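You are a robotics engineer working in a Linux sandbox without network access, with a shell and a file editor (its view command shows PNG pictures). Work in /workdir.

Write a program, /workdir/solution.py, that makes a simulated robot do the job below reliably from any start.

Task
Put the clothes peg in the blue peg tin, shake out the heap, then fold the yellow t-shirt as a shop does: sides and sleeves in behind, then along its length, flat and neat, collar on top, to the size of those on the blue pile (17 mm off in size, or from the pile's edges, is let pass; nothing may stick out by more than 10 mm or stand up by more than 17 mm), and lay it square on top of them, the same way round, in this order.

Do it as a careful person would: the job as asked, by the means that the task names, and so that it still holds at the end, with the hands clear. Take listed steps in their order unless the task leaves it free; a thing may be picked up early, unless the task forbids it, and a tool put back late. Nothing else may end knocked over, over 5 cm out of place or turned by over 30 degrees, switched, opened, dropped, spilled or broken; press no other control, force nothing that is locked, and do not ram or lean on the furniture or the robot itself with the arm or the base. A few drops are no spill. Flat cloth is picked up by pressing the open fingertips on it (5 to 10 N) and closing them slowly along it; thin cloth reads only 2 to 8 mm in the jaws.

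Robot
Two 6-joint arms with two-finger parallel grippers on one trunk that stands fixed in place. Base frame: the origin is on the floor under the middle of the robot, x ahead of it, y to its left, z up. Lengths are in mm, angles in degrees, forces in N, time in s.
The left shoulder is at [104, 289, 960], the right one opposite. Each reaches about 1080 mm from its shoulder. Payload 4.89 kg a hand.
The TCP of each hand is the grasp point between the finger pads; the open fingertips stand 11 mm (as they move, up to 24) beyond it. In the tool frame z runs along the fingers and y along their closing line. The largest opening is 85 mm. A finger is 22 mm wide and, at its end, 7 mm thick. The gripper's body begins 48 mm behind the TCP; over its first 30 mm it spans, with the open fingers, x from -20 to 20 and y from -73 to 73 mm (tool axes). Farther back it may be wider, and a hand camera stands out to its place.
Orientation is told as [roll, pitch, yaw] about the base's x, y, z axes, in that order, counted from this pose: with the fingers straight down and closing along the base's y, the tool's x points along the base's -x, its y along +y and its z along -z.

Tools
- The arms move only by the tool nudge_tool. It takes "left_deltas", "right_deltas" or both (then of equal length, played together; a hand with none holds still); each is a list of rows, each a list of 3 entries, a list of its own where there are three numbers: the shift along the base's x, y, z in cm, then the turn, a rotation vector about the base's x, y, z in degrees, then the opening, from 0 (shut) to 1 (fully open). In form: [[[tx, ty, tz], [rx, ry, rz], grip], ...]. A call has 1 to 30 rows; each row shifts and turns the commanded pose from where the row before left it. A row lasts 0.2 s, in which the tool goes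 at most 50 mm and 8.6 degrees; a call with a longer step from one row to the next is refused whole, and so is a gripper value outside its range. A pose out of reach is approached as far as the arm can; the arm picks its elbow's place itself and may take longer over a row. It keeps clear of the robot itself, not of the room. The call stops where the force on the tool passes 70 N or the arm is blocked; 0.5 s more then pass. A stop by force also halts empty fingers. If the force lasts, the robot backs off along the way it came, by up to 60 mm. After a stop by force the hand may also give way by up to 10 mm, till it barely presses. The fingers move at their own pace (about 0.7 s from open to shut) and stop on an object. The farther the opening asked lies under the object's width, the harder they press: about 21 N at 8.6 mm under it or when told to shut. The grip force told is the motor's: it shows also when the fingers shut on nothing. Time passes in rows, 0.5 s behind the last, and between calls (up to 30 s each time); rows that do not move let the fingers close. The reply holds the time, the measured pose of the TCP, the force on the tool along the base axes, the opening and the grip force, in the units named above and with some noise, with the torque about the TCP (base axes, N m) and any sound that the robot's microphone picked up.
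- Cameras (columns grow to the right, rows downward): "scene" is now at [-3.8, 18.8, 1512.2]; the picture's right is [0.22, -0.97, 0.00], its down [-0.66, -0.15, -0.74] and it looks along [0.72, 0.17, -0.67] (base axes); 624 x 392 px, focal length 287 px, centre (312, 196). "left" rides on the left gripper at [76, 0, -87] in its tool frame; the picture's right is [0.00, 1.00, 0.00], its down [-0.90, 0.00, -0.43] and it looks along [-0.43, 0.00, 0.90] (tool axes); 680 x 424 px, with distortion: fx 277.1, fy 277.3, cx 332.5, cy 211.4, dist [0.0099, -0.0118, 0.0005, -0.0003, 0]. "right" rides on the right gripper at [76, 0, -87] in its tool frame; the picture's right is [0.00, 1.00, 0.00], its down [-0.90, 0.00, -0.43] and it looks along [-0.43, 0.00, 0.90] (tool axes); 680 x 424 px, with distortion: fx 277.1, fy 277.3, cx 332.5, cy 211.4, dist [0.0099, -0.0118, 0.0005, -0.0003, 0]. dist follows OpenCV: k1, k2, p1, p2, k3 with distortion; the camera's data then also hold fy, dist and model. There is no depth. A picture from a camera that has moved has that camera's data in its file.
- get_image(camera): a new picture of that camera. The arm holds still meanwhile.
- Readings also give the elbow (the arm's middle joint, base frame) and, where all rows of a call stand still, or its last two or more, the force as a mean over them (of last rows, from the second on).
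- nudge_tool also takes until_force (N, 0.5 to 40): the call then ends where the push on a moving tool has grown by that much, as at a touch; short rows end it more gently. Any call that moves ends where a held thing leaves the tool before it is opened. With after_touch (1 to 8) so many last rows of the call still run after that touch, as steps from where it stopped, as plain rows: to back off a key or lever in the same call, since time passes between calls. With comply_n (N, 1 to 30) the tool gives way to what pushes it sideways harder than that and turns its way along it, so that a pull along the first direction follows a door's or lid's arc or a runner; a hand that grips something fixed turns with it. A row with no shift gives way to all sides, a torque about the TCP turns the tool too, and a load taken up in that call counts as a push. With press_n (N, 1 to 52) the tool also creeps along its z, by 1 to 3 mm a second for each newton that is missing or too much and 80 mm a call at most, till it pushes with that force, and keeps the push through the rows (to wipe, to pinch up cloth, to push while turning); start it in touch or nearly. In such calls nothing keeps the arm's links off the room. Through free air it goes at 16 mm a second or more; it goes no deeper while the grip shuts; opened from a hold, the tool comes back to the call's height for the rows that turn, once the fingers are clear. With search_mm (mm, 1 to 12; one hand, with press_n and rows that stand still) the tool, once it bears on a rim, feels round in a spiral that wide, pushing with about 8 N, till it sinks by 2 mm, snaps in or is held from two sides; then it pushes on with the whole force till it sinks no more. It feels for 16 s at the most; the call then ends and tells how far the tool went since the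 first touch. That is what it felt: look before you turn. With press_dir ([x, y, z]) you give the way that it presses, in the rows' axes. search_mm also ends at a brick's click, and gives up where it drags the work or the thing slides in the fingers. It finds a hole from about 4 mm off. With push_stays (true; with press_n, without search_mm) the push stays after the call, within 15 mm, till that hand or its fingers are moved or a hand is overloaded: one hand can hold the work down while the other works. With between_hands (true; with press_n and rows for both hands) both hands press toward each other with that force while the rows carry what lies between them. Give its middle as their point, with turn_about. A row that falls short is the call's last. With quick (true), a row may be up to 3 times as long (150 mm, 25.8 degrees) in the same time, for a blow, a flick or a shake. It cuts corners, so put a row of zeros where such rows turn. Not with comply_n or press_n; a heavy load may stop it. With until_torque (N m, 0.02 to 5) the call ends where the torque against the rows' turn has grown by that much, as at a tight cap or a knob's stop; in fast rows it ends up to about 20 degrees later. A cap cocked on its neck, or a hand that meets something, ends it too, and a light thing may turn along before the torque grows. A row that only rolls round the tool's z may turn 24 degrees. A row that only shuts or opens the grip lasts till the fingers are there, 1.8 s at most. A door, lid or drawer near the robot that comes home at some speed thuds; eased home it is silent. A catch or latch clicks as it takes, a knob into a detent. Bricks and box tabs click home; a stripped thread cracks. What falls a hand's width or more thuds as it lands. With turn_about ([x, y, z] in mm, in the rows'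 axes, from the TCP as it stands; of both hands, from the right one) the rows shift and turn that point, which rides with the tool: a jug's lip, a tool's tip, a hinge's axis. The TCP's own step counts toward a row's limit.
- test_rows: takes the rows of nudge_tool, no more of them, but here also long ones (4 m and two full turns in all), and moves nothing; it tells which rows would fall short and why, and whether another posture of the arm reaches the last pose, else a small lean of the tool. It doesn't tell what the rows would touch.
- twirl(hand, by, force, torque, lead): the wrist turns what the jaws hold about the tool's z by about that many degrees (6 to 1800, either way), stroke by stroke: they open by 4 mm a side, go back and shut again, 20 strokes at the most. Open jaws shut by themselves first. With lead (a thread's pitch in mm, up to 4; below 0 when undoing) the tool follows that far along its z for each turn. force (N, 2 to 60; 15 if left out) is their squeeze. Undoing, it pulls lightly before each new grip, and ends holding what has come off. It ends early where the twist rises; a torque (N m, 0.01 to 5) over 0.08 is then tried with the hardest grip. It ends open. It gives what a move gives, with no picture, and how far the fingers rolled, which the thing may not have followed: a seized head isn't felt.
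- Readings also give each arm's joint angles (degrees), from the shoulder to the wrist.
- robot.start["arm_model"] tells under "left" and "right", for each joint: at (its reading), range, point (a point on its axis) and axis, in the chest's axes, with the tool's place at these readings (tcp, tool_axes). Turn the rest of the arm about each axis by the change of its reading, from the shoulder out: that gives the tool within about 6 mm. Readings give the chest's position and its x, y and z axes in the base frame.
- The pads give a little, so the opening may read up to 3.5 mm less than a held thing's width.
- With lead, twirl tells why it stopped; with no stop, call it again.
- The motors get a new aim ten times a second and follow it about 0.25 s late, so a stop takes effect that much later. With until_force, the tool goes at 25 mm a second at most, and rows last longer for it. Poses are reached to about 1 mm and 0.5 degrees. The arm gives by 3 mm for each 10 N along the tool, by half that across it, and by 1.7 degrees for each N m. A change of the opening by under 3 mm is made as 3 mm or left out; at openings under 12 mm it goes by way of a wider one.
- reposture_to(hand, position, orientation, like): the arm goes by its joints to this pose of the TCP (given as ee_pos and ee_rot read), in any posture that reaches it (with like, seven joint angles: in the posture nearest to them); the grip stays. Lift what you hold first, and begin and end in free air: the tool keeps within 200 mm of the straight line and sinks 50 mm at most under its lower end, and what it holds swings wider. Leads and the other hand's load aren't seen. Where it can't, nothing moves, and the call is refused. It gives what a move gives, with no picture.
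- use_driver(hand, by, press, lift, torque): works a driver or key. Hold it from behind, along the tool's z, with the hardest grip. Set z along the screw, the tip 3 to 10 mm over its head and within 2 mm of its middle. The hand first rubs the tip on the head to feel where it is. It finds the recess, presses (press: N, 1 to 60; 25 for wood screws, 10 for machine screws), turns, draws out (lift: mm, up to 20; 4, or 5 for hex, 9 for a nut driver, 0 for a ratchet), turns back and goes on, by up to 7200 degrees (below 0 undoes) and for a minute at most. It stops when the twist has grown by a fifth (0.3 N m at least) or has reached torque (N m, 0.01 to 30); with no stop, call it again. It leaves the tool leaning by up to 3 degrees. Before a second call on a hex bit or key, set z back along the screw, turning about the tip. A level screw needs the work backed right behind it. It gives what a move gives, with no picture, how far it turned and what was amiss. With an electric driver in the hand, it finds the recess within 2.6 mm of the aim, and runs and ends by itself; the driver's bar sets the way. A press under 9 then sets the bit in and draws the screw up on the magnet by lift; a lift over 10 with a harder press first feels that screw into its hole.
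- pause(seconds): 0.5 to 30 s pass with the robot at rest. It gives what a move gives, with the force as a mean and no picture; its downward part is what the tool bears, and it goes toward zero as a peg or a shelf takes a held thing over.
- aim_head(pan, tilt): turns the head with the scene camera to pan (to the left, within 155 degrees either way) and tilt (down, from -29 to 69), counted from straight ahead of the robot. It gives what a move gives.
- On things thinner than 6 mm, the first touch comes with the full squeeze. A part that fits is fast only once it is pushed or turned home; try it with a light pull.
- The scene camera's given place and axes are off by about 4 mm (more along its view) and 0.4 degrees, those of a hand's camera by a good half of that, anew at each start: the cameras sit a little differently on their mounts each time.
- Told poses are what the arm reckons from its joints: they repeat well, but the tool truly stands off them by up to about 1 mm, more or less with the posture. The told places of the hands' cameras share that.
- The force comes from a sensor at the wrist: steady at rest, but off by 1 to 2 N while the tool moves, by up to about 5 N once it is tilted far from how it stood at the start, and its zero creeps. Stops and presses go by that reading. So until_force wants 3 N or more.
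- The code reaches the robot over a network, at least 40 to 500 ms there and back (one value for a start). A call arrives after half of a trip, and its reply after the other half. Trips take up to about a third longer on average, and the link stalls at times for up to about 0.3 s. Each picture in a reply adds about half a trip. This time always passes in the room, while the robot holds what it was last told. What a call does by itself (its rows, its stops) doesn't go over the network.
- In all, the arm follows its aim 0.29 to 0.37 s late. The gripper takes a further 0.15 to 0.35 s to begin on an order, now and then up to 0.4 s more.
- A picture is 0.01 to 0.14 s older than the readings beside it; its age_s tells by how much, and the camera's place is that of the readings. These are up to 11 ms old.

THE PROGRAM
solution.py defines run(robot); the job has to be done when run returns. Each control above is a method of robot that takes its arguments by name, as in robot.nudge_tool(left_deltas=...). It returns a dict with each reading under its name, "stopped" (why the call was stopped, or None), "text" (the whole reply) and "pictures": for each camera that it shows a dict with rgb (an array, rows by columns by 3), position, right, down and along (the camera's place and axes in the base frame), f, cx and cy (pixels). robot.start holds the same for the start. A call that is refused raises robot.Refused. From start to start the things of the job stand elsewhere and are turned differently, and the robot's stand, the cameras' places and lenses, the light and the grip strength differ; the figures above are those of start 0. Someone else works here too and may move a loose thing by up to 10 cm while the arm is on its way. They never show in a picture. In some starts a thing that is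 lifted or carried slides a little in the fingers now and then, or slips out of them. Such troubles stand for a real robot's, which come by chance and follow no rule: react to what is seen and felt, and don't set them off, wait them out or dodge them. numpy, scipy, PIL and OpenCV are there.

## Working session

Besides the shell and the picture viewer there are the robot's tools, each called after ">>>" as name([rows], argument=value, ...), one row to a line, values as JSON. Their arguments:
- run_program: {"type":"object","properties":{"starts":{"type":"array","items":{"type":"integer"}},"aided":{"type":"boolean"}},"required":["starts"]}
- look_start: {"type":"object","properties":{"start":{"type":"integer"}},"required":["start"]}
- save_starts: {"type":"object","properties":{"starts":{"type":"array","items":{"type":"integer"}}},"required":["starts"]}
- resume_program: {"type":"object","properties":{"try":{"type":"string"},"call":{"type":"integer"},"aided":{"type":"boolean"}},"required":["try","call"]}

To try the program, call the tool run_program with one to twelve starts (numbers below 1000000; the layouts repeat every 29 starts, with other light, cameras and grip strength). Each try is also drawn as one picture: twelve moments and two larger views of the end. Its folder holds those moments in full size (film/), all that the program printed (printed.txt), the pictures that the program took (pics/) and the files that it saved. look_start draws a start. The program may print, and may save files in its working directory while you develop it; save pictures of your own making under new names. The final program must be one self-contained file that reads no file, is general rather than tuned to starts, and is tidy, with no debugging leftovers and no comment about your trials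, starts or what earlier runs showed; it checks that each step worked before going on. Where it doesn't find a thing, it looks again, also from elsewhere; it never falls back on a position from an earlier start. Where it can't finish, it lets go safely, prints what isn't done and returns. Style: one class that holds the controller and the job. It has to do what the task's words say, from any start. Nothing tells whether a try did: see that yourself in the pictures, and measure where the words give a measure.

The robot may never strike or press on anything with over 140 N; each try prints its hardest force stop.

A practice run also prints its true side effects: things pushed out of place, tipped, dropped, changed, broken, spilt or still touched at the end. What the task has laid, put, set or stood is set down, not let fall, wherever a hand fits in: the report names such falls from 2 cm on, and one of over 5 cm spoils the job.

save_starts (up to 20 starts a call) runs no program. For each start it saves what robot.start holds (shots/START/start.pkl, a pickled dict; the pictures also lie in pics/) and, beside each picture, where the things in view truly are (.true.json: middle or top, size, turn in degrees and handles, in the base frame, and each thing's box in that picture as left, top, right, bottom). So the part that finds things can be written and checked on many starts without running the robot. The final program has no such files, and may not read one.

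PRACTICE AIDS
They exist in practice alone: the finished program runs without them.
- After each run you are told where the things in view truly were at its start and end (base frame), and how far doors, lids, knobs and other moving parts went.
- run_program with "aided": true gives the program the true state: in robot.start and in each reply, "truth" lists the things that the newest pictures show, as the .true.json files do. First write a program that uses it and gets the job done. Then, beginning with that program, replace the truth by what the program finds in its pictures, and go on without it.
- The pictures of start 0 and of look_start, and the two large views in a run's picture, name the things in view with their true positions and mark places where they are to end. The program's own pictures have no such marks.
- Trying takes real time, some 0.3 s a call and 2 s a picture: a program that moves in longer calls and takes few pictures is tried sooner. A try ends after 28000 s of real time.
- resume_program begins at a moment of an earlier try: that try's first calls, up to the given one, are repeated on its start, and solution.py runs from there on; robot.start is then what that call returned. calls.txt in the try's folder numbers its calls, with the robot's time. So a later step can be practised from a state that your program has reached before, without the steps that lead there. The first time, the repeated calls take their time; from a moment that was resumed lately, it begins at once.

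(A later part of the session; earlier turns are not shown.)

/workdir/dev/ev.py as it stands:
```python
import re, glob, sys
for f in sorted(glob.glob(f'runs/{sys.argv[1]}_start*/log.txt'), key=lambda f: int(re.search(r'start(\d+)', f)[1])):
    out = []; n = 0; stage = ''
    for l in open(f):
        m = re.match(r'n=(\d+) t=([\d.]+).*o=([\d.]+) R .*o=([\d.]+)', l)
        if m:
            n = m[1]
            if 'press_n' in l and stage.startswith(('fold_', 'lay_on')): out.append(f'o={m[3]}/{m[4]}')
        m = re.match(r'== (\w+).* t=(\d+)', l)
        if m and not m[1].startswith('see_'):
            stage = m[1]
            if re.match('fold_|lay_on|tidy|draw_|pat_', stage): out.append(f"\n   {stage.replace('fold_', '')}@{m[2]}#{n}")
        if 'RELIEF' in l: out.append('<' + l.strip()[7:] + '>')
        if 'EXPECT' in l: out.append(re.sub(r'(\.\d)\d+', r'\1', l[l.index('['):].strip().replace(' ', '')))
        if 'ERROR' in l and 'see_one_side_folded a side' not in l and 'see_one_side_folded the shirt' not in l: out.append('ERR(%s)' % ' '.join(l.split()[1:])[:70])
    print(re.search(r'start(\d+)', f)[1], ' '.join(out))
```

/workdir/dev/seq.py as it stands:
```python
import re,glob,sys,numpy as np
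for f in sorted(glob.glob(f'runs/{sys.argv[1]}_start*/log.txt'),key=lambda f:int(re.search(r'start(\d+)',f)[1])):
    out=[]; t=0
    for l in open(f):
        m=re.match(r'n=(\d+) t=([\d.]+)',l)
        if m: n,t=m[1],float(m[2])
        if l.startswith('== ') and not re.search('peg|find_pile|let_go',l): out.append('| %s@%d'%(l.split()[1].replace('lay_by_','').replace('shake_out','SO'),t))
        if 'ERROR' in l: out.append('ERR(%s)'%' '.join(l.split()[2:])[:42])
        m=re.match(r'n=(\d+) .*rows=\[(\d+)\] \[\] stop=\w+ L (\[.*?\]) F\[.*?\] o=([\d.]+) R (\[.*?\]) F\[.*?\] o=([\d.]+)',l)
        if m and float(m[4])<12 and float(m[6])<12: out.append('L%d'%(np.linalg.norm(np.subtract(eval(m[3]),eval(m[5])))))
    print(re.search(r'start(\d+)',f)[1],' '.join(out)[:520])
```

>>> run_program(starts=[59,61,64,68,71,72,74,76,78,79,82,85], aided=true)

```text
start 59: the program ran to its end; ended at 485 s after 195 calls; force stops 0; side effects: none; picture: runs/038_start59/film.png
truly, at the start (base frame, mm): clothes peg middle [792.0, 417.0, 745.0], turned -99.0 degrees; peg tin top [920.0, 540.0, 744.0], turned -90.0 degrees; yellow t-shirt middle [813.0, 54.0, 772.0], its own corners (two of the hem, then the upper outer ends) [[734.0, 50.0, 741.0], [806.0, 59.0, 741.0], [862.0, -44.0, 741.0], [758.0, 131.0, 741.0]], the middle of its top edge [897.0, 32.0, 745.0], 20% lying open
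truly, at the end (base frame, mm): clothes peg middle [920.0, 536.0, 749.0], turned -90.0 degrees; peg tin top [920.0, 540.0, 744.0], turned -90.0 degrees; yellow t-shirt middle [746.0, 30.0, 748.0], its own corners (two of the hem, then the upper outer ends) [[960.0, 94.0, 746.0], [961.0, 22.0, 754.0], [638.0, 79.0, 749.0], [652.0, 24.0, 776.0]], the middle of its top edge [567.0, 40.0, 716.0], 47% lying open
truly, parts that move: pizza box lid flap turns from 90 (shut) to 0 (open) degrees: 0 at the start, 0 to 0 on the way, 0 at the end; pizza box lid turns from 90 (shut) to 0 (open) degrees: 0 at the start, 0 to 0 on the way, 0 at the end; pizza box right lid wing turns from 90 (shut) to 0 (open) degrees: 0 at the start, 0 to 0 on the way, 0 at the end
FAILED shake_out TimeoutError()
t=483 eeshfeshsfe

start 61: the program ran to its end; ended at 271 s after 127 calls; force stops 0; side effects: none; picture: runs/038_start61/film.png
truly, at the start (base frame, mm): clothes peg middle [861.0, 412.0, 745.0], turned -111.0 degrees; peg tin top [920.0, 540.0, 744.0], turned -90.0 degrees; yellow t-shirt middle [813.0, 54.0, 772.0], its own corners (two of the hem, then the upper outer ends) [[734.0, 50.0, 741.0], [806.0, 59.0, 741.0], [862.0, -44.0, 741.0], [758.0, 131.0, 741.0]], the middle of its top edge [897.0, 32.0, 745.0], 20% lying open
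truly, at the end (base frame, mm): clothes peg middle [923.0, 539.0, 749.0], turned -90.0 degrees; peg tin top [920.0, 540.0, 744.0], turned -90.0 degrees; yellow t-shirt middle [786.0, -369.0, 793.0], its own corners (two of the hem, then the upper outer ends) [[861.0, -304.0, 794.0], [856.0, -363.0, 787.0], [815.0, -341.0, 793.0], [736.0, -318.0, 794.0]], the middle of its top edge [896.0, -318.0, 783.0], 29% lying open; folded blue t-shirt middle [806.0, -370.0, 771.0], turned -68.0 degrees; folded blue t-shirt middle [814.0, -362.0, 750.0], turned -70.0 degrees
truly, parts that move: pizza box lid flap turns from 90 (shut) to 0 (open) degrees: 0 at the start, 0 to 0 on the way, 0 at the end; pizza box lid turns from 90 (shut) to 0 (open) degrees: 0 at the start, 0 to 0 on the way, 0 at the end; pizza box right lid wing turns from 90 (shut) to 0 (open) degrees: 0 at the start, 0 to 0 on the way, 0 at the end; pizza box left lid wing turns from 90 (shut) to 0 (open) degrees: 0 at the start, 0 to 0 on the way, 0 at the end
Done.
t=270 esf

start 64: the program ran to its end; ended at 310 s after 134 calls; force stops 0; side effects: none; picture: runs/038_start64/film.png
truly, at the start (base frame, mm): clothes peg middle [865.0, 429.0, 745.0], turned -88.0 degrees; peg tin top [920.0, 540.0, 744.0], turned -90.0 degrees; yellow t-shirt middle [810.0, 58.0, 775.0], its own corners (two of the hem, then the upper outer ends) [[817.0, 102.0, 741.0], [837.0, 52.0, 742.0], [820.0, -58.0, 741.0], [752.0, 98.0, 741.0]], the middle of its top edge [809.0, 29.0, 796.0], 18% lying open
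truly, at the end (base frame, mm): clothes peg middle [919.0, 539.0, 749.0], turned -90.0 degrees; peg tin top [920.0, 540.0, 744.0], turned -90.0 degrees; yellow t-shirt middle [843.0, -303.0, 793.0], its own corners (two of the hem, then the upper outer ends) [[925.0, -235.0, 791.0], [937.0, -309.0, 795.0], [871.0, -251.0, 798.0], [857.0, -260.0, 791.0]], the middle of its top edge [946.0, -263.0, 784.0], 26% lying open; folded blue t-shirt middle [852.0, -308.0, 771.0], turned -71.0 degrees; folded blue t-shirt middle [861.0, -298.0, 750.0], turned -74.0 degrees
truly, parts that move: pizza box lid flap turns from 90 (shut) to 0 (open) degrees: 0 at the start, 0 to 0 on the way, 0 at the end; pizza box lid turns from 90 (shut) to 0 (open) degrees: 0 at the start, 0 to 0 on the way, 0 at the end; pizza box right lid wing turns from 90 (shut) to 0 (open) degrees: 0 at the start, 0 to 0 on the way, 0 at the end
Done.
t=310 eshf

start 68: the program ran to its end; ended at 483 s after 208 calls; force stops 0; side effects: none; picture: runs/038_start68/film.png
truly, at the start (base frame, mm): clothes peg middle [814.0, 461.0, 745.0], turned -101.0 degrees; peg tin top [920.0, 540.0, 744.0], turned -90.0 degrees; yellow t-shirt middle [807.0, 36.0, 772.0], its own corners (two of the hem, then the upper outer ends) [[886.0, 41.0, 741.0], [814.0, 32.0, 741.0], [758.0, 134.0, 741.0], [862.0, -41.0, 741.0]], the middle of its top edge [723.0, 58.0, 745.0], 21% lying open
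truly, at the end (base frame, mm): clothes peg middle [919.0, 540.0, 749.0], turned -90.0 degrees; peg tin top [920.0, 540.0, 744.0], turned -90.0 degrees; yellow t-shirt middle [832.0, 31.0, 753.0], its own corners (two of the hem, then the upper outer ends) [[920.0, 80.0, 750.0], [906.0, 10.0, 754.0], [873.0, 74.0, 758.0], [830.0, 89.0, 751.0]], the middle of its top edge [947.0, 40.0, 742.0], 28% lying open; folded blue t-shirt middle [843.0, -241.0, 771.0], turned -68.0 degrees; folded blue t-shirt middle [851.0, -233.0, 750.0], turned -71.0 degrees
truly, parts that move: pizza box lid flap turns from 90 (shut) to 0 (open) degrees: 0 at the start, 0 to 0 on the way, 0 at the end; pizza box right lid wing turns from 90 (shut) to 0 (open) degrees: 0 at the start, 0 to 0 on the way, 0 at the end; pizza box lid turns from 90 (shut) to 0 (open) degrees: 0 at the start, 0 to 0 on the way, 0 at the end; pizza box left lid wing turns from 90 (shut) to 0 (open) degrees: 0 at the start, 0 to 0 on the way, 0 at the end
FAILED find_pile TimeoutError()
t=482 eshhesfeshf

start 71: the program ran to its end; ended at 234 s after 107 calls; force stops 0; side effects: none; picture: runs/038_start71/film.png
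truly, at the start (base frame, mm): clothes peg middle [931.0, 380.0, 745.0], turned -122.0 degrees; peg tin top [920.0, 540.0, 744.0], turned -90.0 degrees; yellow t-shirt middle [813.0, 54.0, 772.0], its own corners (two of the hem, then the upper outer ends) [[734.0, 50.0, 741.0], [806.0, 59.0, 741.0], [862.0, -44.0, 741.0], [758.0, 131.0, 741.0]], the middle of its top edge [897.0, 32.0, 745.0], 20% lying open
truly, at the end (base frame, mm): clothes peg middle [920.0, 540.0, 749.0], turned -91.0 degrees; peg tin top [920.0, 540.0, 744.0], turned -90.0 degrees; yellow t-shirt middle [770.0, -368.0, 795.0], its own corners (two of the hem, then the upper outer ends) [[861.0, -343.0, 790.0], [835.0, -408.0, 794.0], [793.0, -342.0, 805.0], [805.0, -343.0, 791.0]], the middle of its top edge [888.0, -373.0, 783.0], 27% lying open; folded blue t-shirt middle [783.0, -368.0, 771.0], turned -99.0 degrees; folded blue t-shirt middle [792.0, -371.0, 750.0], turned -102.0 degrees
truly, parts that move: pizza box lid turns from 90 (shut) to 0 (open) degrees: 0 at the start, 0 to 0 on the way, 0 at the end; pizza box right lid wing turns from 90 (shut) to 0 (open) degrees: 0 at the start, 0 to 0 on the way, 0 at the end
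Done.
t=234 esf

start 72: the program ran to its end; ended at 469 s after 198 calls; force stops 0; side effects: none; picture: runs/038_start72/film.png
truly, at the start (base frame, mm): clothes peg middle [842.0, 461.0, 745.0], turned -93.0 degrees; peg tin top [920.0, 540.0, 744.0], turned -90.0 degrees; yellow t-shirt middle [813.0, 54.0, 772.0], its own corners (two of the hem, then the upper outer ends) [[734.0, 50.0, 741.0], [806.0, 59.0, 741.0], [862.0, -44.0, 741.0], [758.0, 131.0, 741.0]], the middle of its top edge [897.0, 32.0, 745.0], 20% lying open
truly, at the end (base frame, mm): clothes peg middle [919.0, 538.0, 749.0], turned -90.0 degrees; peg tin top [920.0, 540.0, 744.0], turned -90.0 degrees; yellow t-shirt middle [815.0, -379.0, 792.0], its own corners (two of the hem, then the upper outer ends) [[897.0, -318.0, 789.0], [899.0, -434.0, 788.0], [852.0, -352.0, 795.0], [857.0, -395.0, 786.0]], the middle of its top edge [934.0, -381.0, 783.0], 30% lying open; folded blue t-shirt middle [825.0, -382.0, 771.0], turned -90.0 degrees; folded blue t-shirt middle [835.0, -379.0, 750.0], turned -93.0 degrees
truly, parts that move: pizza box lid flap turns from 90 (shut) to 0 (open) degrees: 0 at the start, 0 to 0 on the way, 0 at the end; pizza box lid turns from 90 (shut) to 0 (open) degrees: 0 at the start, 0 to 0 on the way, 0 at the end; pizza box right lid wing turns from 90 (shut) to 0 (open) degrees: 0 at the start, 0 to 0 on the way, 0 at the end
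Done.
t=468 ehshshhesf

start 74: the program ran to its end; ended at 323 s after 130 calls; force stops 0; side effects: none; picture: runs/038_start74/film.png
truly, at the start (base frame, mm): clothes peg middle [845.0, 412.0, 745.0], turned -65.0 degrees; peg tin top [920.0, 540.0, 744.0], turned -90.0 degrees; yellow t-shirt middle [813.0, 54.0, 772.0], its own corners (two of the hem, then the upper outer ends) [[734.0, 50.0, 741.0], [806.0, 59.0, 741.0], [862.0, -44.0, 741.0], [758.0, 131.0, 741.0]], the middle of its top edge [897.0, 32.0, 745.0], 20% lying open; folded blue t-shirt middle [803.0, -256.0, 771.0], turned -100.0 degrees; folded blue t-shirt middle [813.0, -259.0, 750.0], turned -103.0 degrees; blue peg tin middle [920.0, 540.0, 755.0], turned -90.0 degrees
truly, at the end (base frame, mm): clothes peg middle [918.0, 542.0, 749.0], turned -90.0 degrees; peg tin top [920.0, 540.0, 744.0], turned -90.0 degrees; yellow t-shirt middle [793.0, -254.0, 793.0], its own corners (two of the hem, then the upper outer ends) [[874.0, -221.0, 791.0], [855.0, -304.0, 791.0], [848.0, -213.0, 796.0], [825.0, -297.0, 790.0]], the middle of its top edge [913.0, -263.0, 783.0], 29% lying open; folded blue t-shirt middle [803.0, -256.0, 771.0], turned -100.0 degrees; folded blue t-shirt middle [813.0, -259.0, 750.0], turned -103.0 degrees
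truly, parts that move: pizza box lid flap turns from 90 (shut) to 0 (open) degrees: 0 at the start, 0 to 0 on the way, 0 at the end; pizza box lid turns from 90 (shut) to 0 (open) degrees: 0 at the start, 0 to 0 on the way, 0 at the end; pizza box right lid wing turns from 90 (shut) to 0 (open) degrees: 0 at the start, 0 to 0 on the way, 0 at the end; pizza box left lid wing turns from 90 (shut) to 0 (open) degrees: 0 at the start, 0 to 0 on the way, 0 at the end
Done.
t=322 ehsf

start 76: the program ran to its end; ended at 482 s after 215 calls; force stops 0; side effects: cook tee is still touched; picture: runs/038_start76/film.png
truly, at the start (base frame, mm): clothes peg middle [842.0, 436.0, 745.0], turned -119.0 degrees; peg tin top [920.0, 540.0, 744.0], turned -90.0 degrees; yellow t-shirt middle [810.0, 32.0, 775.0], its own corners (two of the hem, then the upper outer ends) [[803.0, -12.0, 741.0], [783.0, 38.0, 742.0], [800.0, 148.0, 741.0], [868.0, -8.0, 741.0]], the middle of its top edge [811.0, 62.0, 796.0], 18% lying open; blue peg tin middle [920.0, 540.0, 755.0], turned -90.0 degrees; folded blue t-shirt middle [848.0, -249.0, 771.0], turned -95.0 degrees
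truly, at the end (base frame, mm): clothes peg middle [919.0, 539.0, 749.0], turned -90.0 degrees; peg tin top [920.0, 540.0, 744.0], turned -90.0 degrees; yellow t-shirt middle [790.0, 73.0, 1155.0], its own corners (two of the hem, then the upper outer ends) [[789.0, 85.0, 1439.0], [831.0, 136.0, 1173.0], [737.0, 54.0, 925.0], [815.0, 112.0, 1105.0]], the middle of its top edge [771.0, 52.0, 997.0], 7% lying open; folded blue t-shirt middle [848.0, -249.0, 771.0], turned -95.0 degrees; folded blue t-shirt middle [858.0, -251.0, 750.0], turned -98.0 degrees
truly, parts that move: pizza box lid flap turns from 90 (shut) to 0 (open) degrees: 0 at the start, 0 to 0 on the way, 0 at the end; pizza box lid turns from 90 (shut) to 0 (open) degrees: 0 at the start, 0 to 0 on the way, 0 at the end; pizza box right lid wing turns from 90 (shut) to 0 (open) degrees: 0 at the start, 0 to 0 on the way, 0 at the end
FAILED shake_out TimeoutError()
t=482 eshheshfehhee

start 78: the program ran to its end; ended at 394 s after 149 calls; force stops 0; side effects: none; picture: runs/038_start78/film.png
truly, at the start (base frame, mm): clothes peg middle [799.0, 441.0, 745.0], turned -108.0 degrees; peg tin top [920.0, 540.0, 744.0], turned -90.0 degrees; yellow t-shirt middle [813.0, 54.0, 772.0], its own corners (two of the hem, then the upper outer ends) [[734.0, 50.0, 741.0], [806.0, 59.0, 741.0], [862.0, -44.0, 741.0], [758.0, 131.0, 741.0]], the middle of its top edge [897.0, 32.0, 745.0], 20% lying open; folded blue t-shirt middle [786.0, -234.0, 771.0], turned -94.0 degrees
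truly, at the end (base frame, mm): clothes peg middle [917.0, 542.0, 749.0], turned -90.0 degrees; peg tin top [920.0, 540.0, 744.0], turned -90.0 degrees; yellow t-shirt middle [776.0, -235.0, 793.0], its own corners (two of the hem, then the upper outer ends) [[870.0, -195.0, 789.0], [843.0, -264.0, 788.0], [813.0, -202.0, 800.0], [791.0, -186.0, 792.0]], the middle of its top edge [895.0, -233.0, 783.0], 29% lying open; folded blue t-shirt middle [786.0, -234.0, 771.0], turned -94.0 degrees; folded blue t-shirt middle [796.0, -234.0, 750.0], turned -97.0 degrees
truly, parts that move: pizza box lid flap turns from 90 (shut) to 0 (open) degrees: 0 at the start, 0 to 0 on the way, 0 at the end; pizza box lid turns from 90 (shut) to 0 (open) degrees: 0 at the start, 0 to 0 on the way, 0 at the end; pizza box right lid wing turns from 90 (shut) to 0 (open) degrees: 0 at the start, 0 to 0 on the way, 0 at the end; pizza box left lid wing turns from 90 (shut) to 0 (open) degrees: 0 at the start, 0 to 0 on the way, 0 at the end
Done.
t=393 ehshsf

start 79: the program ran to its end; ended at 425 s after 172 calls; force stops 0; side effects: none; picture: runs/038_start79/film.png
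truly, at the start (base frame, mm): clothes peg middle [823.0, 452.0, 745.0], turned -100.0 degrees; peg tin top [920.0, 540.0, 744.0], turned -90.0 degrees; yellow t-shirt middle [810.0, 32.0, 775.0], its own corners (two of the hem, then the upper outer ends) [[803.0, -11.0, 741.0], [783.0, 39.0, 742.0], [800.0, 148.0, 741.0], [868.0, -7.0, 741.0]], the middle of its top edge [811.0, 62.0, 796.0], 18% lying open
truly, at the end (base frame, mm): clothes peg middle [918.0, 540.0, 749.0], turned -90.0 degrees; peg tin top [920.0, 540.0, 744.0], turned -90.0 degrees; yellow t-shirt middle [853.0, -363.0, 794.0], its own corners (two of the hem, then the upper outer ends) [[894.0, -246.0, 791.0], [922.0, -343.0, 788.0], [873.0, -306.0, 801.0], [824.0, -323.0, 796.0]], the middle of its top edge [950.0, -303.0, 783.0], 28% lying open; folded blue t-shirt middle [861.0, -361.0, 771.0], turned -65.0 degrees
truly, parts that move: pizza box lid flap turns from 90 (shut) to 0 (open) degrees: 0 at the start, 0 to 0 on the way, 0 at the end; pizza box lid turns from 90 (shut) to 0 (open) degrees: 0 at the start, 0 to 0 on the way, 0 at the end; pizza box right lid wing turns from 90 (shut) to 0 (open) degrees: 0 at the start, 0 to 0 on the way, 0 at the end; pizza box left lid wing turns from 90 (shut) to 0 (open) degrees: 0 at the start, 0 to 0 on the way, 0 at the end
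Done.
t=424 eeshsf

start 82: the program ran to its end; ended at 484 s after 208 calls; force stops 0; side effects: cook tee is still touched; picture: runs/038_start82/film.png
truly, at the start (base frame, mm): clothes peg middle [841.0, 417.0, 745.0], turned -86.0 degrees; peg tin top [920.0, 540.0, 744.0], turned -90.0 degrees; yellow t-shirt middle [810.0, 32.0, 775.0], its own corners (two of the hem, then the upper outer ends) [[803.0, -12.0, 741.0], [783.0, 38.0, 742.0], [800.0, 148.0, 741.0], [868.0, -8.0, 741.0]], the middle of its top edge [811.0, 62.0, 796.0], 18% lying open; folded blue t-shirt middle [774.0, -252.0, 771.0], turned -76.0 degrees; folded blue t-shirt middle [784.0, -239.0, 750.0], turned -78.0 degrees
truly, at the end (base frame, mm): clothes peg middle [918.0, 539.0, 749.0], turned -90.0 degrees; peg tin top [920.0, 540.0, 744.0], turned -90.0 degrees; yellow t-shirt middle [841.0, 31.0, 755.0], its own corners (two of the hem, then the upper outer ends) [[921.0, 76.0, 750.0], [925.0, 2.0, 746.0], [884.0, 72.0, 759.0], [863.0, 59.0, 753.0]], the middle of its top edge [897.0, 42.0, 780.0], 24% lying open; folded blue t-shirt middle [784.0, -239.0, 750.0], turned -78.0 degrees; folded blue t-shirt middle [774.0, -252.0, 771.0], turned -76.0 degrees; red napkin middle [1131.0, 476.0, 758.0], its own corners [[1149.0, 469.0, 748.0], [1183.0, 395.0, 750.0], [1109.0, 361.0, 741.0], [1029.0, 578.0, 741.0]], 33% lying open; blue peg tin middle [920.0, 540.0, 755.0], turned -90.0 degrees
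truly, parts that move: pizza box lid flap turns from 90 (shut) to 0 (open) degrees: 0 at the start, 0 to 0 on the way, 0 at the end; pizza box lid turns from 90 (shut) to 0 (open) degrees: 0 at the start, 0 to 0 on the way, 0 at the end; pizza box right lid wing turns from 90 (shut) to 0 (open) degrees: 0 at the start, 0 to 0 on the way, 0 at the end; pizza box left lid wing turns from 90 (shut) to 0 (open) degrees: 0 at the start, 0 to 0 on the way, 0 at the end
FAILED fold_length TimeoutError()
t=483 eheshheshhsf

start 85: the program ran to its end; ended at 313 s after 133 calls; force stops 0; side effects: none; picture: runs/038_start85/film.png
truly, at the start (base frame, mm): clothes peg middle [856.0, 440.0, 745.0], turned -51.0 degrees; peg tin top [920.0, 540.0, 744.0], turned -90.0 degrees; yellow t-shirt middle [807.0, 36.0, 772.0], its own corners (two of the hem, then the upper outer ends) [[886.0, 40.0, 741.0], [814.0, 31.0, 741.0], [758.0, 134.0, 741.0], [862.0, -41.0, 741.0]], the middle of its top edge [723.0, 58.0, 745.0], 21% lying open
truly, at the end (base frame, mm): clothes peg middle [921.0, 539.0, 749.0], turned -90.0 degrees; peg tin top [920.0, 540.0, 744.0], turned -90.0 degrees; yellow t-shirt middle [804.0, -367.0, 793.0], its own corners (two of the hem, then the upper outer ends) [[884.0, -316.0, 792.0], [890.0, -395.0, 788.0], [827.0, -313.0, 796.0], [812.0, -321.0, 790.0]], the middle of its top edge [919.0, -347.0, 783.0], 28% lying open; folded blue t-shirt middle [814.0, -367.0, 771.0], turned -83.0 degrees; folded blue t-shirt middle [825.0, -358.0, 750.0], turned -85.0 degrees
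truly, parts that move: pizza box lid flap turns from 90 (shut) to 0 (open) degrees: 0 at the start, 0 to 0 on the way, 0 at the end; pizza box lid turns from 90 (shut) to 0 (open) degrees: 0 at the start, 0 to 0 on the way, 0 at the end; pizza box right lid wing turns from 90 (shut) to 0 (open) degrees: 0 at the start, 0 to 0 on the way, 0 at the end; pizza box left lid wing turns from 90 (shut) to 0 (open) degrees: 0 at the start, 0 to 0 on the way, 0 at the end
Done.
t=312 eshf
```

```bash
cd /workdir && python dev/ev.py 038 2>&1 | head -60 && python dev/seq.py 038 2>&1 | head -40
```

```text
59 
   first_side@202#83 o=3.2/4.5 [10.5,(-3.0,1.0)] [(134.0,145.5),241.7] 
   second_side@240#97 o=2.0/3.5 ERR(fold_second_side something slipped out of the fingers) [13.0,(-2.0,1.0)] [(75.0,92.0),94.8] ERR(see_one_side_folded the open side does not lie flat) 
   first_side@420#168 o=3.5/3.5 [6.0,(-7.5,1.0)] [(149.0,152.0),246.2] 
   second_side@459#181 o=3.2/2.5 [54.5,(-18.0,-2.0),(-17.0,-1.5)] ERR(see_strip a side is not folded straight)
61 
   first_side@101#51 o=4.3/3.6 [6.5,(-4.0,1.5)] [(142.5,155.5),252.7] 
   second_side@137#65 o=3.2/2.5 [17.5,(-9.0,-2.5),(-11.0,-2.5)] 
   length@153#72 [(3.2,10.5)] [(-1.1,1.7),(1.2,2.0),5.3] 
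   lay_on_pile@182#83 
   tidy_up@203#91 [0.0] [(3.0,5.1)] [(1.0,5.5),(1.0,5.5),1.6] 
   draw_square@211#95 [(3.0,5.5)] [(1.3,4.9),(4.5,4.5),5.2] <med 24 rise 15 sure 0.58> 
   pat_down@223#105 [(2.5,9.5)] [(1.2,4.0),(4.7,7.5),4.2] <med 22 rise 14 sure 0.60> 
   pat_down@247#115 [(0.5,7.7)] [(1.7,4.2),(4.2,7.5),4.4] <med 20 rise 12 sure 0.62> [7.9] [12.0]
64 
   first_side@144#63 o=3.5/3.5 [8.0,(-3.0,3.5)] [(157.5,159.5),249.7] 
   second_side@177#76 o=2.9/2.9 [9.0,(-8.0,1.5),(-2.5,3.5)] 
   length@195#83 [(2.5,4.5)] [(0.4,1.6),(1.2,2.5),3.6] 
   lay_on_pile@227#94 [(2.0,8.8)] [(0.0,3.2),(1.5,2.0),4.0] 
   tidy_up@268#111 [0.0] [(4.8,5.5)] [(0.8,6.9),(3.2,4.5),2.8] 
   draw_square@276#115 [(8.1,12.5)] [(2.4,9.8),(2.2,6.0),7.3] 
   draw_square@290#121 [(8.8,10.5)] [(2.5,7.1),(2.2,4.5),3.8] <med 20 rise 10 sure 0.51> [6.2] [10.5]
68 ERR(lay_by_shoulders the cloth is out of reach) 
   first_side@233#107 o=3.6/6.4 [21.5,(-2.0,2.0)] [(158.0,163.5),247.4] 
   second_side@269#121 o=2.4/1.6 [22.5,(0.5,5.5),(-0.5,14.0)] ERR(see_strip a side is not folded straight) 
   first_side@405#178 o=4.4/6.4 [5.5,(-2.0,3.5)] [(145.5,152.0),249.9] 
   second_side@440#191 o=2.8/2.8 [9.0,(-4.5,-0.5),(-4.5,5.5)] 
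   length@454#198
71 
   first_side@105#51 o=4.0/3.2 [6.5,(-2.5,4.5)] [(150.5,157.0),250.3] 
   second_side@141#64 o=2.9/2.9 [9.5,(-5.5,1.0),(-5.0,2.5)] 
   length@159#71 [(2.5,8.0)] [(1.5,6.4),(2.0,5.0),0.5] 
   lay_on_pile@190#82 
   tidy_up@211#90 [0.0] [(3.0,4.0)] [(1.5,4.1),(3.5,4.0),1.6] 
   draw_square@217#94 [(3.5,3.6)] [(1.6,1.6),(2.5,3.2),2.0] <med 20 rise 10 sure 0.58> [5.9] [10.5]
72 ERR(lay_by_shoulders the cloth is out of reach) ERR(lay_by_shoulders the cloth is out of reach) ERR(lay_by_hem the cloth is out of reach) ERR(lay_by_hem the cloth is out of reach) 
   first_side@251#111 o=5.3/5.3 [14.0,(-2.0,2.0)] [(158.5,162.5),243.2] 
   second_side@290#124 o=4.1/4.1 [12.0,(-2.0,4.5),(-3.0,3.5)] 
   length@310#131 [(3.5,5.2)] [(1.9,2.2),(5.5,6.2),6.4] 
   lay_on_pile@342#142 
   tidy_up@369#152 [0.0] [(1.6,4.5)] [(1.3,2.5),(3.7,8.0),11.3] <med 20 rise 26 sure 0.54> 
   pat_down@380#160 [(2.5,7.5)] [(0.9,1.7),(4.7,5.5),8.4] <med 19 rise 18 sure 0.59> 
   pat_down@406#170 [(1.4,7.5)] [(0.6,2.2),(3.7,4.0),7.8] <med 19 rise 12 sure 0.60> 
   pat_down@428#179 [(7.5,10.6)] [(1.8,2.3),(5.7,6.0),8.1] 
   draw_square@449#185 [(3.5,12.0)] [(1.5,3.4),(6.0,9.5),14.3] <med 18 rise 12 sure 0.62> [6.9] [12.0]
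74 
   first_side@154#65 o=3.6/4.5 [2.0,(-1.5,0.5)] [(160.0,162.0),248.4] 
   second_side@192#78 o=5.9/2.8 [3.0,(-3.0,2.5),(-1.5,5.0)] 
   length@212#85 [(2.5,3.1)] [(0.8,2.4),(2.7,8.5),3.4] 
   lay_on_pile@245#96 
   tidy_up@267#103 [0.0] [(6.0,7.6)] [(3.1,4.5),(2.0,8.0),1.8] 
   draw_square@274#107 [(5.7,6.0)] [(3.7,9.0),(8.0,12.0),3.5] <med 25 rise 12 sure 0.55> 
   pat_down@290#117 [(4.0,8.4)] [(1.6,5.1),(6.0,9.5),2.8] <med 20 rise 10 sure 0.58> [0.3] [10.5]
76 ERR(lay_by_shoulders the cloth is out of reach) 
   first_side@297#133 o=5.2/6.0 [7.5,(-6.0,3.0)] [(146.5,152.0),248.4] 
   second_side@333#146 o=5.2/3.6 [42.5,(-17.0,-1.0),(-22.5,-0.5)] ERR(see_strip a side is not folded straight) ERR(lay_by_hem the cloth is out of reach) ERR(lay_by_hem the cloth is out of reach)
78 
   first_side@234#89 o=4.1/4.8 [3.0,(-5.5,2.0)] [(150.0,158.0),252.1] 
   second_side@274#103 o=5.4/3.1 [13.5,(-5.0,1.5),(-4.5,4.5)] 
   length@297#110 [(2.5,3.2)] [(0.7,3.1),(1.7,3.5),3.6] 
59 | SO@33 L428 | SO@81 L450 | shoulders@131 | hem@163 | fold_first_side@202 | see_one_side_folded@237 | see_strip@237 | fold_second_side@240 ERR(something slipped out of the fingers) | see_one_side_folded@257 | see_strip@257 ERR(the open side does not lie flat) | SO@266 L430 | shoulders@311 | hem@348 | shoulders@384 | fold_first_side@420 | see_one_side_folded@456 | see_strip@456 | fold_second_side@459 | see_strip@474 ERR(a side is not folded straight) | SO@483
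61 | SO@27 L416 | shoulders@70 | fold_first_side@101 | see_one_side_folded@133 | see_strip@133 | fold_second_side@137 | see_strip@150 | fold_length@153 | see_packet@179 | lay_on_pile@182 | sweep_in@182 | tidy_up@203 | see_packet@210 | draw_square@211 | see_packet@218 | pat_down@223 | see_packet@242 | pat_down@247 | see_packet@262
64 | SO@31 L483 | shoulders@79 | hem@109 | fold_first_side@144 | see_one_side_folded@174 | see_strip@174 | fold_second_side@177 | see_strip@191 | fold_length@195 | see_packet@225 | lay_on_pile@227 | sweep_in@227 | see_packet@244 | sweep_in@247 | tidy_up@268 | see_packet@275 | draw_square@276 | see_packet@287 | draw_square@290 | see_packet@300
68 | SO@42 L448 | shoulders@87 ERR(the cloth is out of reach) | hem@90 | hem@123 | SO@159 L441 | shoulders@201 | fold_first_side@233 | see_one_side_folded@266 | see_strip@266 | fold_second_side@269 | see_strip@281 ERR(a side is not folded straight) | SO@289 L461 | shoulders@339 | hem@374 | fold_first_side@405 | see_one_side_folded@437 | see_strip@437 | fold_second_side@440 | see_strip@452 | fold_length@454 | see_packet@482
71 | SO@32 L427 | shoulders@75 | fold_first_side@105 | see_one_side_folded@137 | see_strip@137 | fold_second_side@141 | see_strip@155 | fold_length@159 | see_packet@186 | lay_on_pile@190 | sweep_in@190 | tidy_up@211 | see_packet@216 | draw_square@217 | see_packet@225
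72 | SO@31 L415 | hem@81 | shoulders@114 ERR(the cloth is out of reach) | hem@117 | shoulders@156 ERR(the cloth is out of reach) | hem@160 ERR(the cloth is out of reach) | hem@163 ERR(the cloth is out of reach) | SO@167 L455 | shoulders@212 | fold_first_side@251 | see_one_side_folded@286 | see_strip@286 | fold_second_side@290 | see_strip@307 | fold_length@310 | see_packet@339 | lay_on_pile@342 | sweep_in@342 | tidy_up@369 | see_packet@375 | pat_down@380 | see_packet@400 | pat_down@406 | see_packet@422 | pat_down@428 |
74 | SO@32 L430 | hem@79 | shoulders@118 | fold_first_side@154 | see_one_side_folded@189 | see_strip@189 | fold_second_side@192 | see_strip@209 | fold_length@212 | see_packet@242 | lay_on_pile@245 | sweep_in@245 | tidy_up@267 | see_packet@273 | draw_square@274 | see_packet@284 | pat_down@290 | see_packet@310
76 | SO@28 L303 L368 L428 | shoulders@107 ERR(the cloth is out of reach) | hem@110 | hem@148 | SO@182 L432 | shoulders@226 | hem@260 | fold_first_side@297 | see_one_side_folded@331 | see_strip@331 | fold_second_side@333 | see_strip@350 ERR(a side is not folded straight) | SO@357 L457 | hem@399 ERR(the cloth is out of reach) | hem@401 ERR(the cloth is out of reach) | SO@404 L444 | SO@452 L477
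78 | SO@34 L426 | hem@84 | shoulders@122 | hem@160 | shoulders@198 | fold_first_side@234 | see_one_side_folded@270 | see_strip@270 | fold_second_side@274 | see_strip@293 | fold_length@297 | see_packet@328 | lay_on_pile@330 | sweep_in@330 | tidy_up@351 | see_packet@357 | pat_down@363 | see_packet@382
79 | SO@32 L328 L370 | SO@102 L433 L438 | shoulders@165 | hem@198 | shoulders@237 | fold_first_side@270 | see_one_side_folded@303 | see_strip@303 | fold_second_side@306 | see_strip@323 | fold_length@326 | see_packet@356 | lay_on_pile@359 | sweep_in@359 | tidy_up@382 | see_packet@389 | pat_down@395 | see_packet@414
82 | SO@30 L296 L340 L379 | hem@110 | SO@145 L476 | shoulders@190 | hem@225 ERR(the cloth is out of reach) | hem@228 ERR(the cloth is out of reach) | SO@231 L472 | shoulders@274 | hem@307 | hem@342 | shoulders@379 | fold_first_side@411 | see_one_side_folded@444 | see_strip@444 | fold_second_side@447 | see_strip@463 | fold_length@466
85 | SO@29 L447 | shoulders@74 | hem@111 | fold_first_side@147 | see_one_side_folded@178 | see_strip@178 | fold_second_side@181 | see_strip@194 | fold_length@196 | see_packet@226 | lay_on_pile@229 | sweep_in@229 | tidy_up@251 | see_packet@257 | pat_down@261 | see_packet@280 | pat_down@285 | see_packet@304
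```

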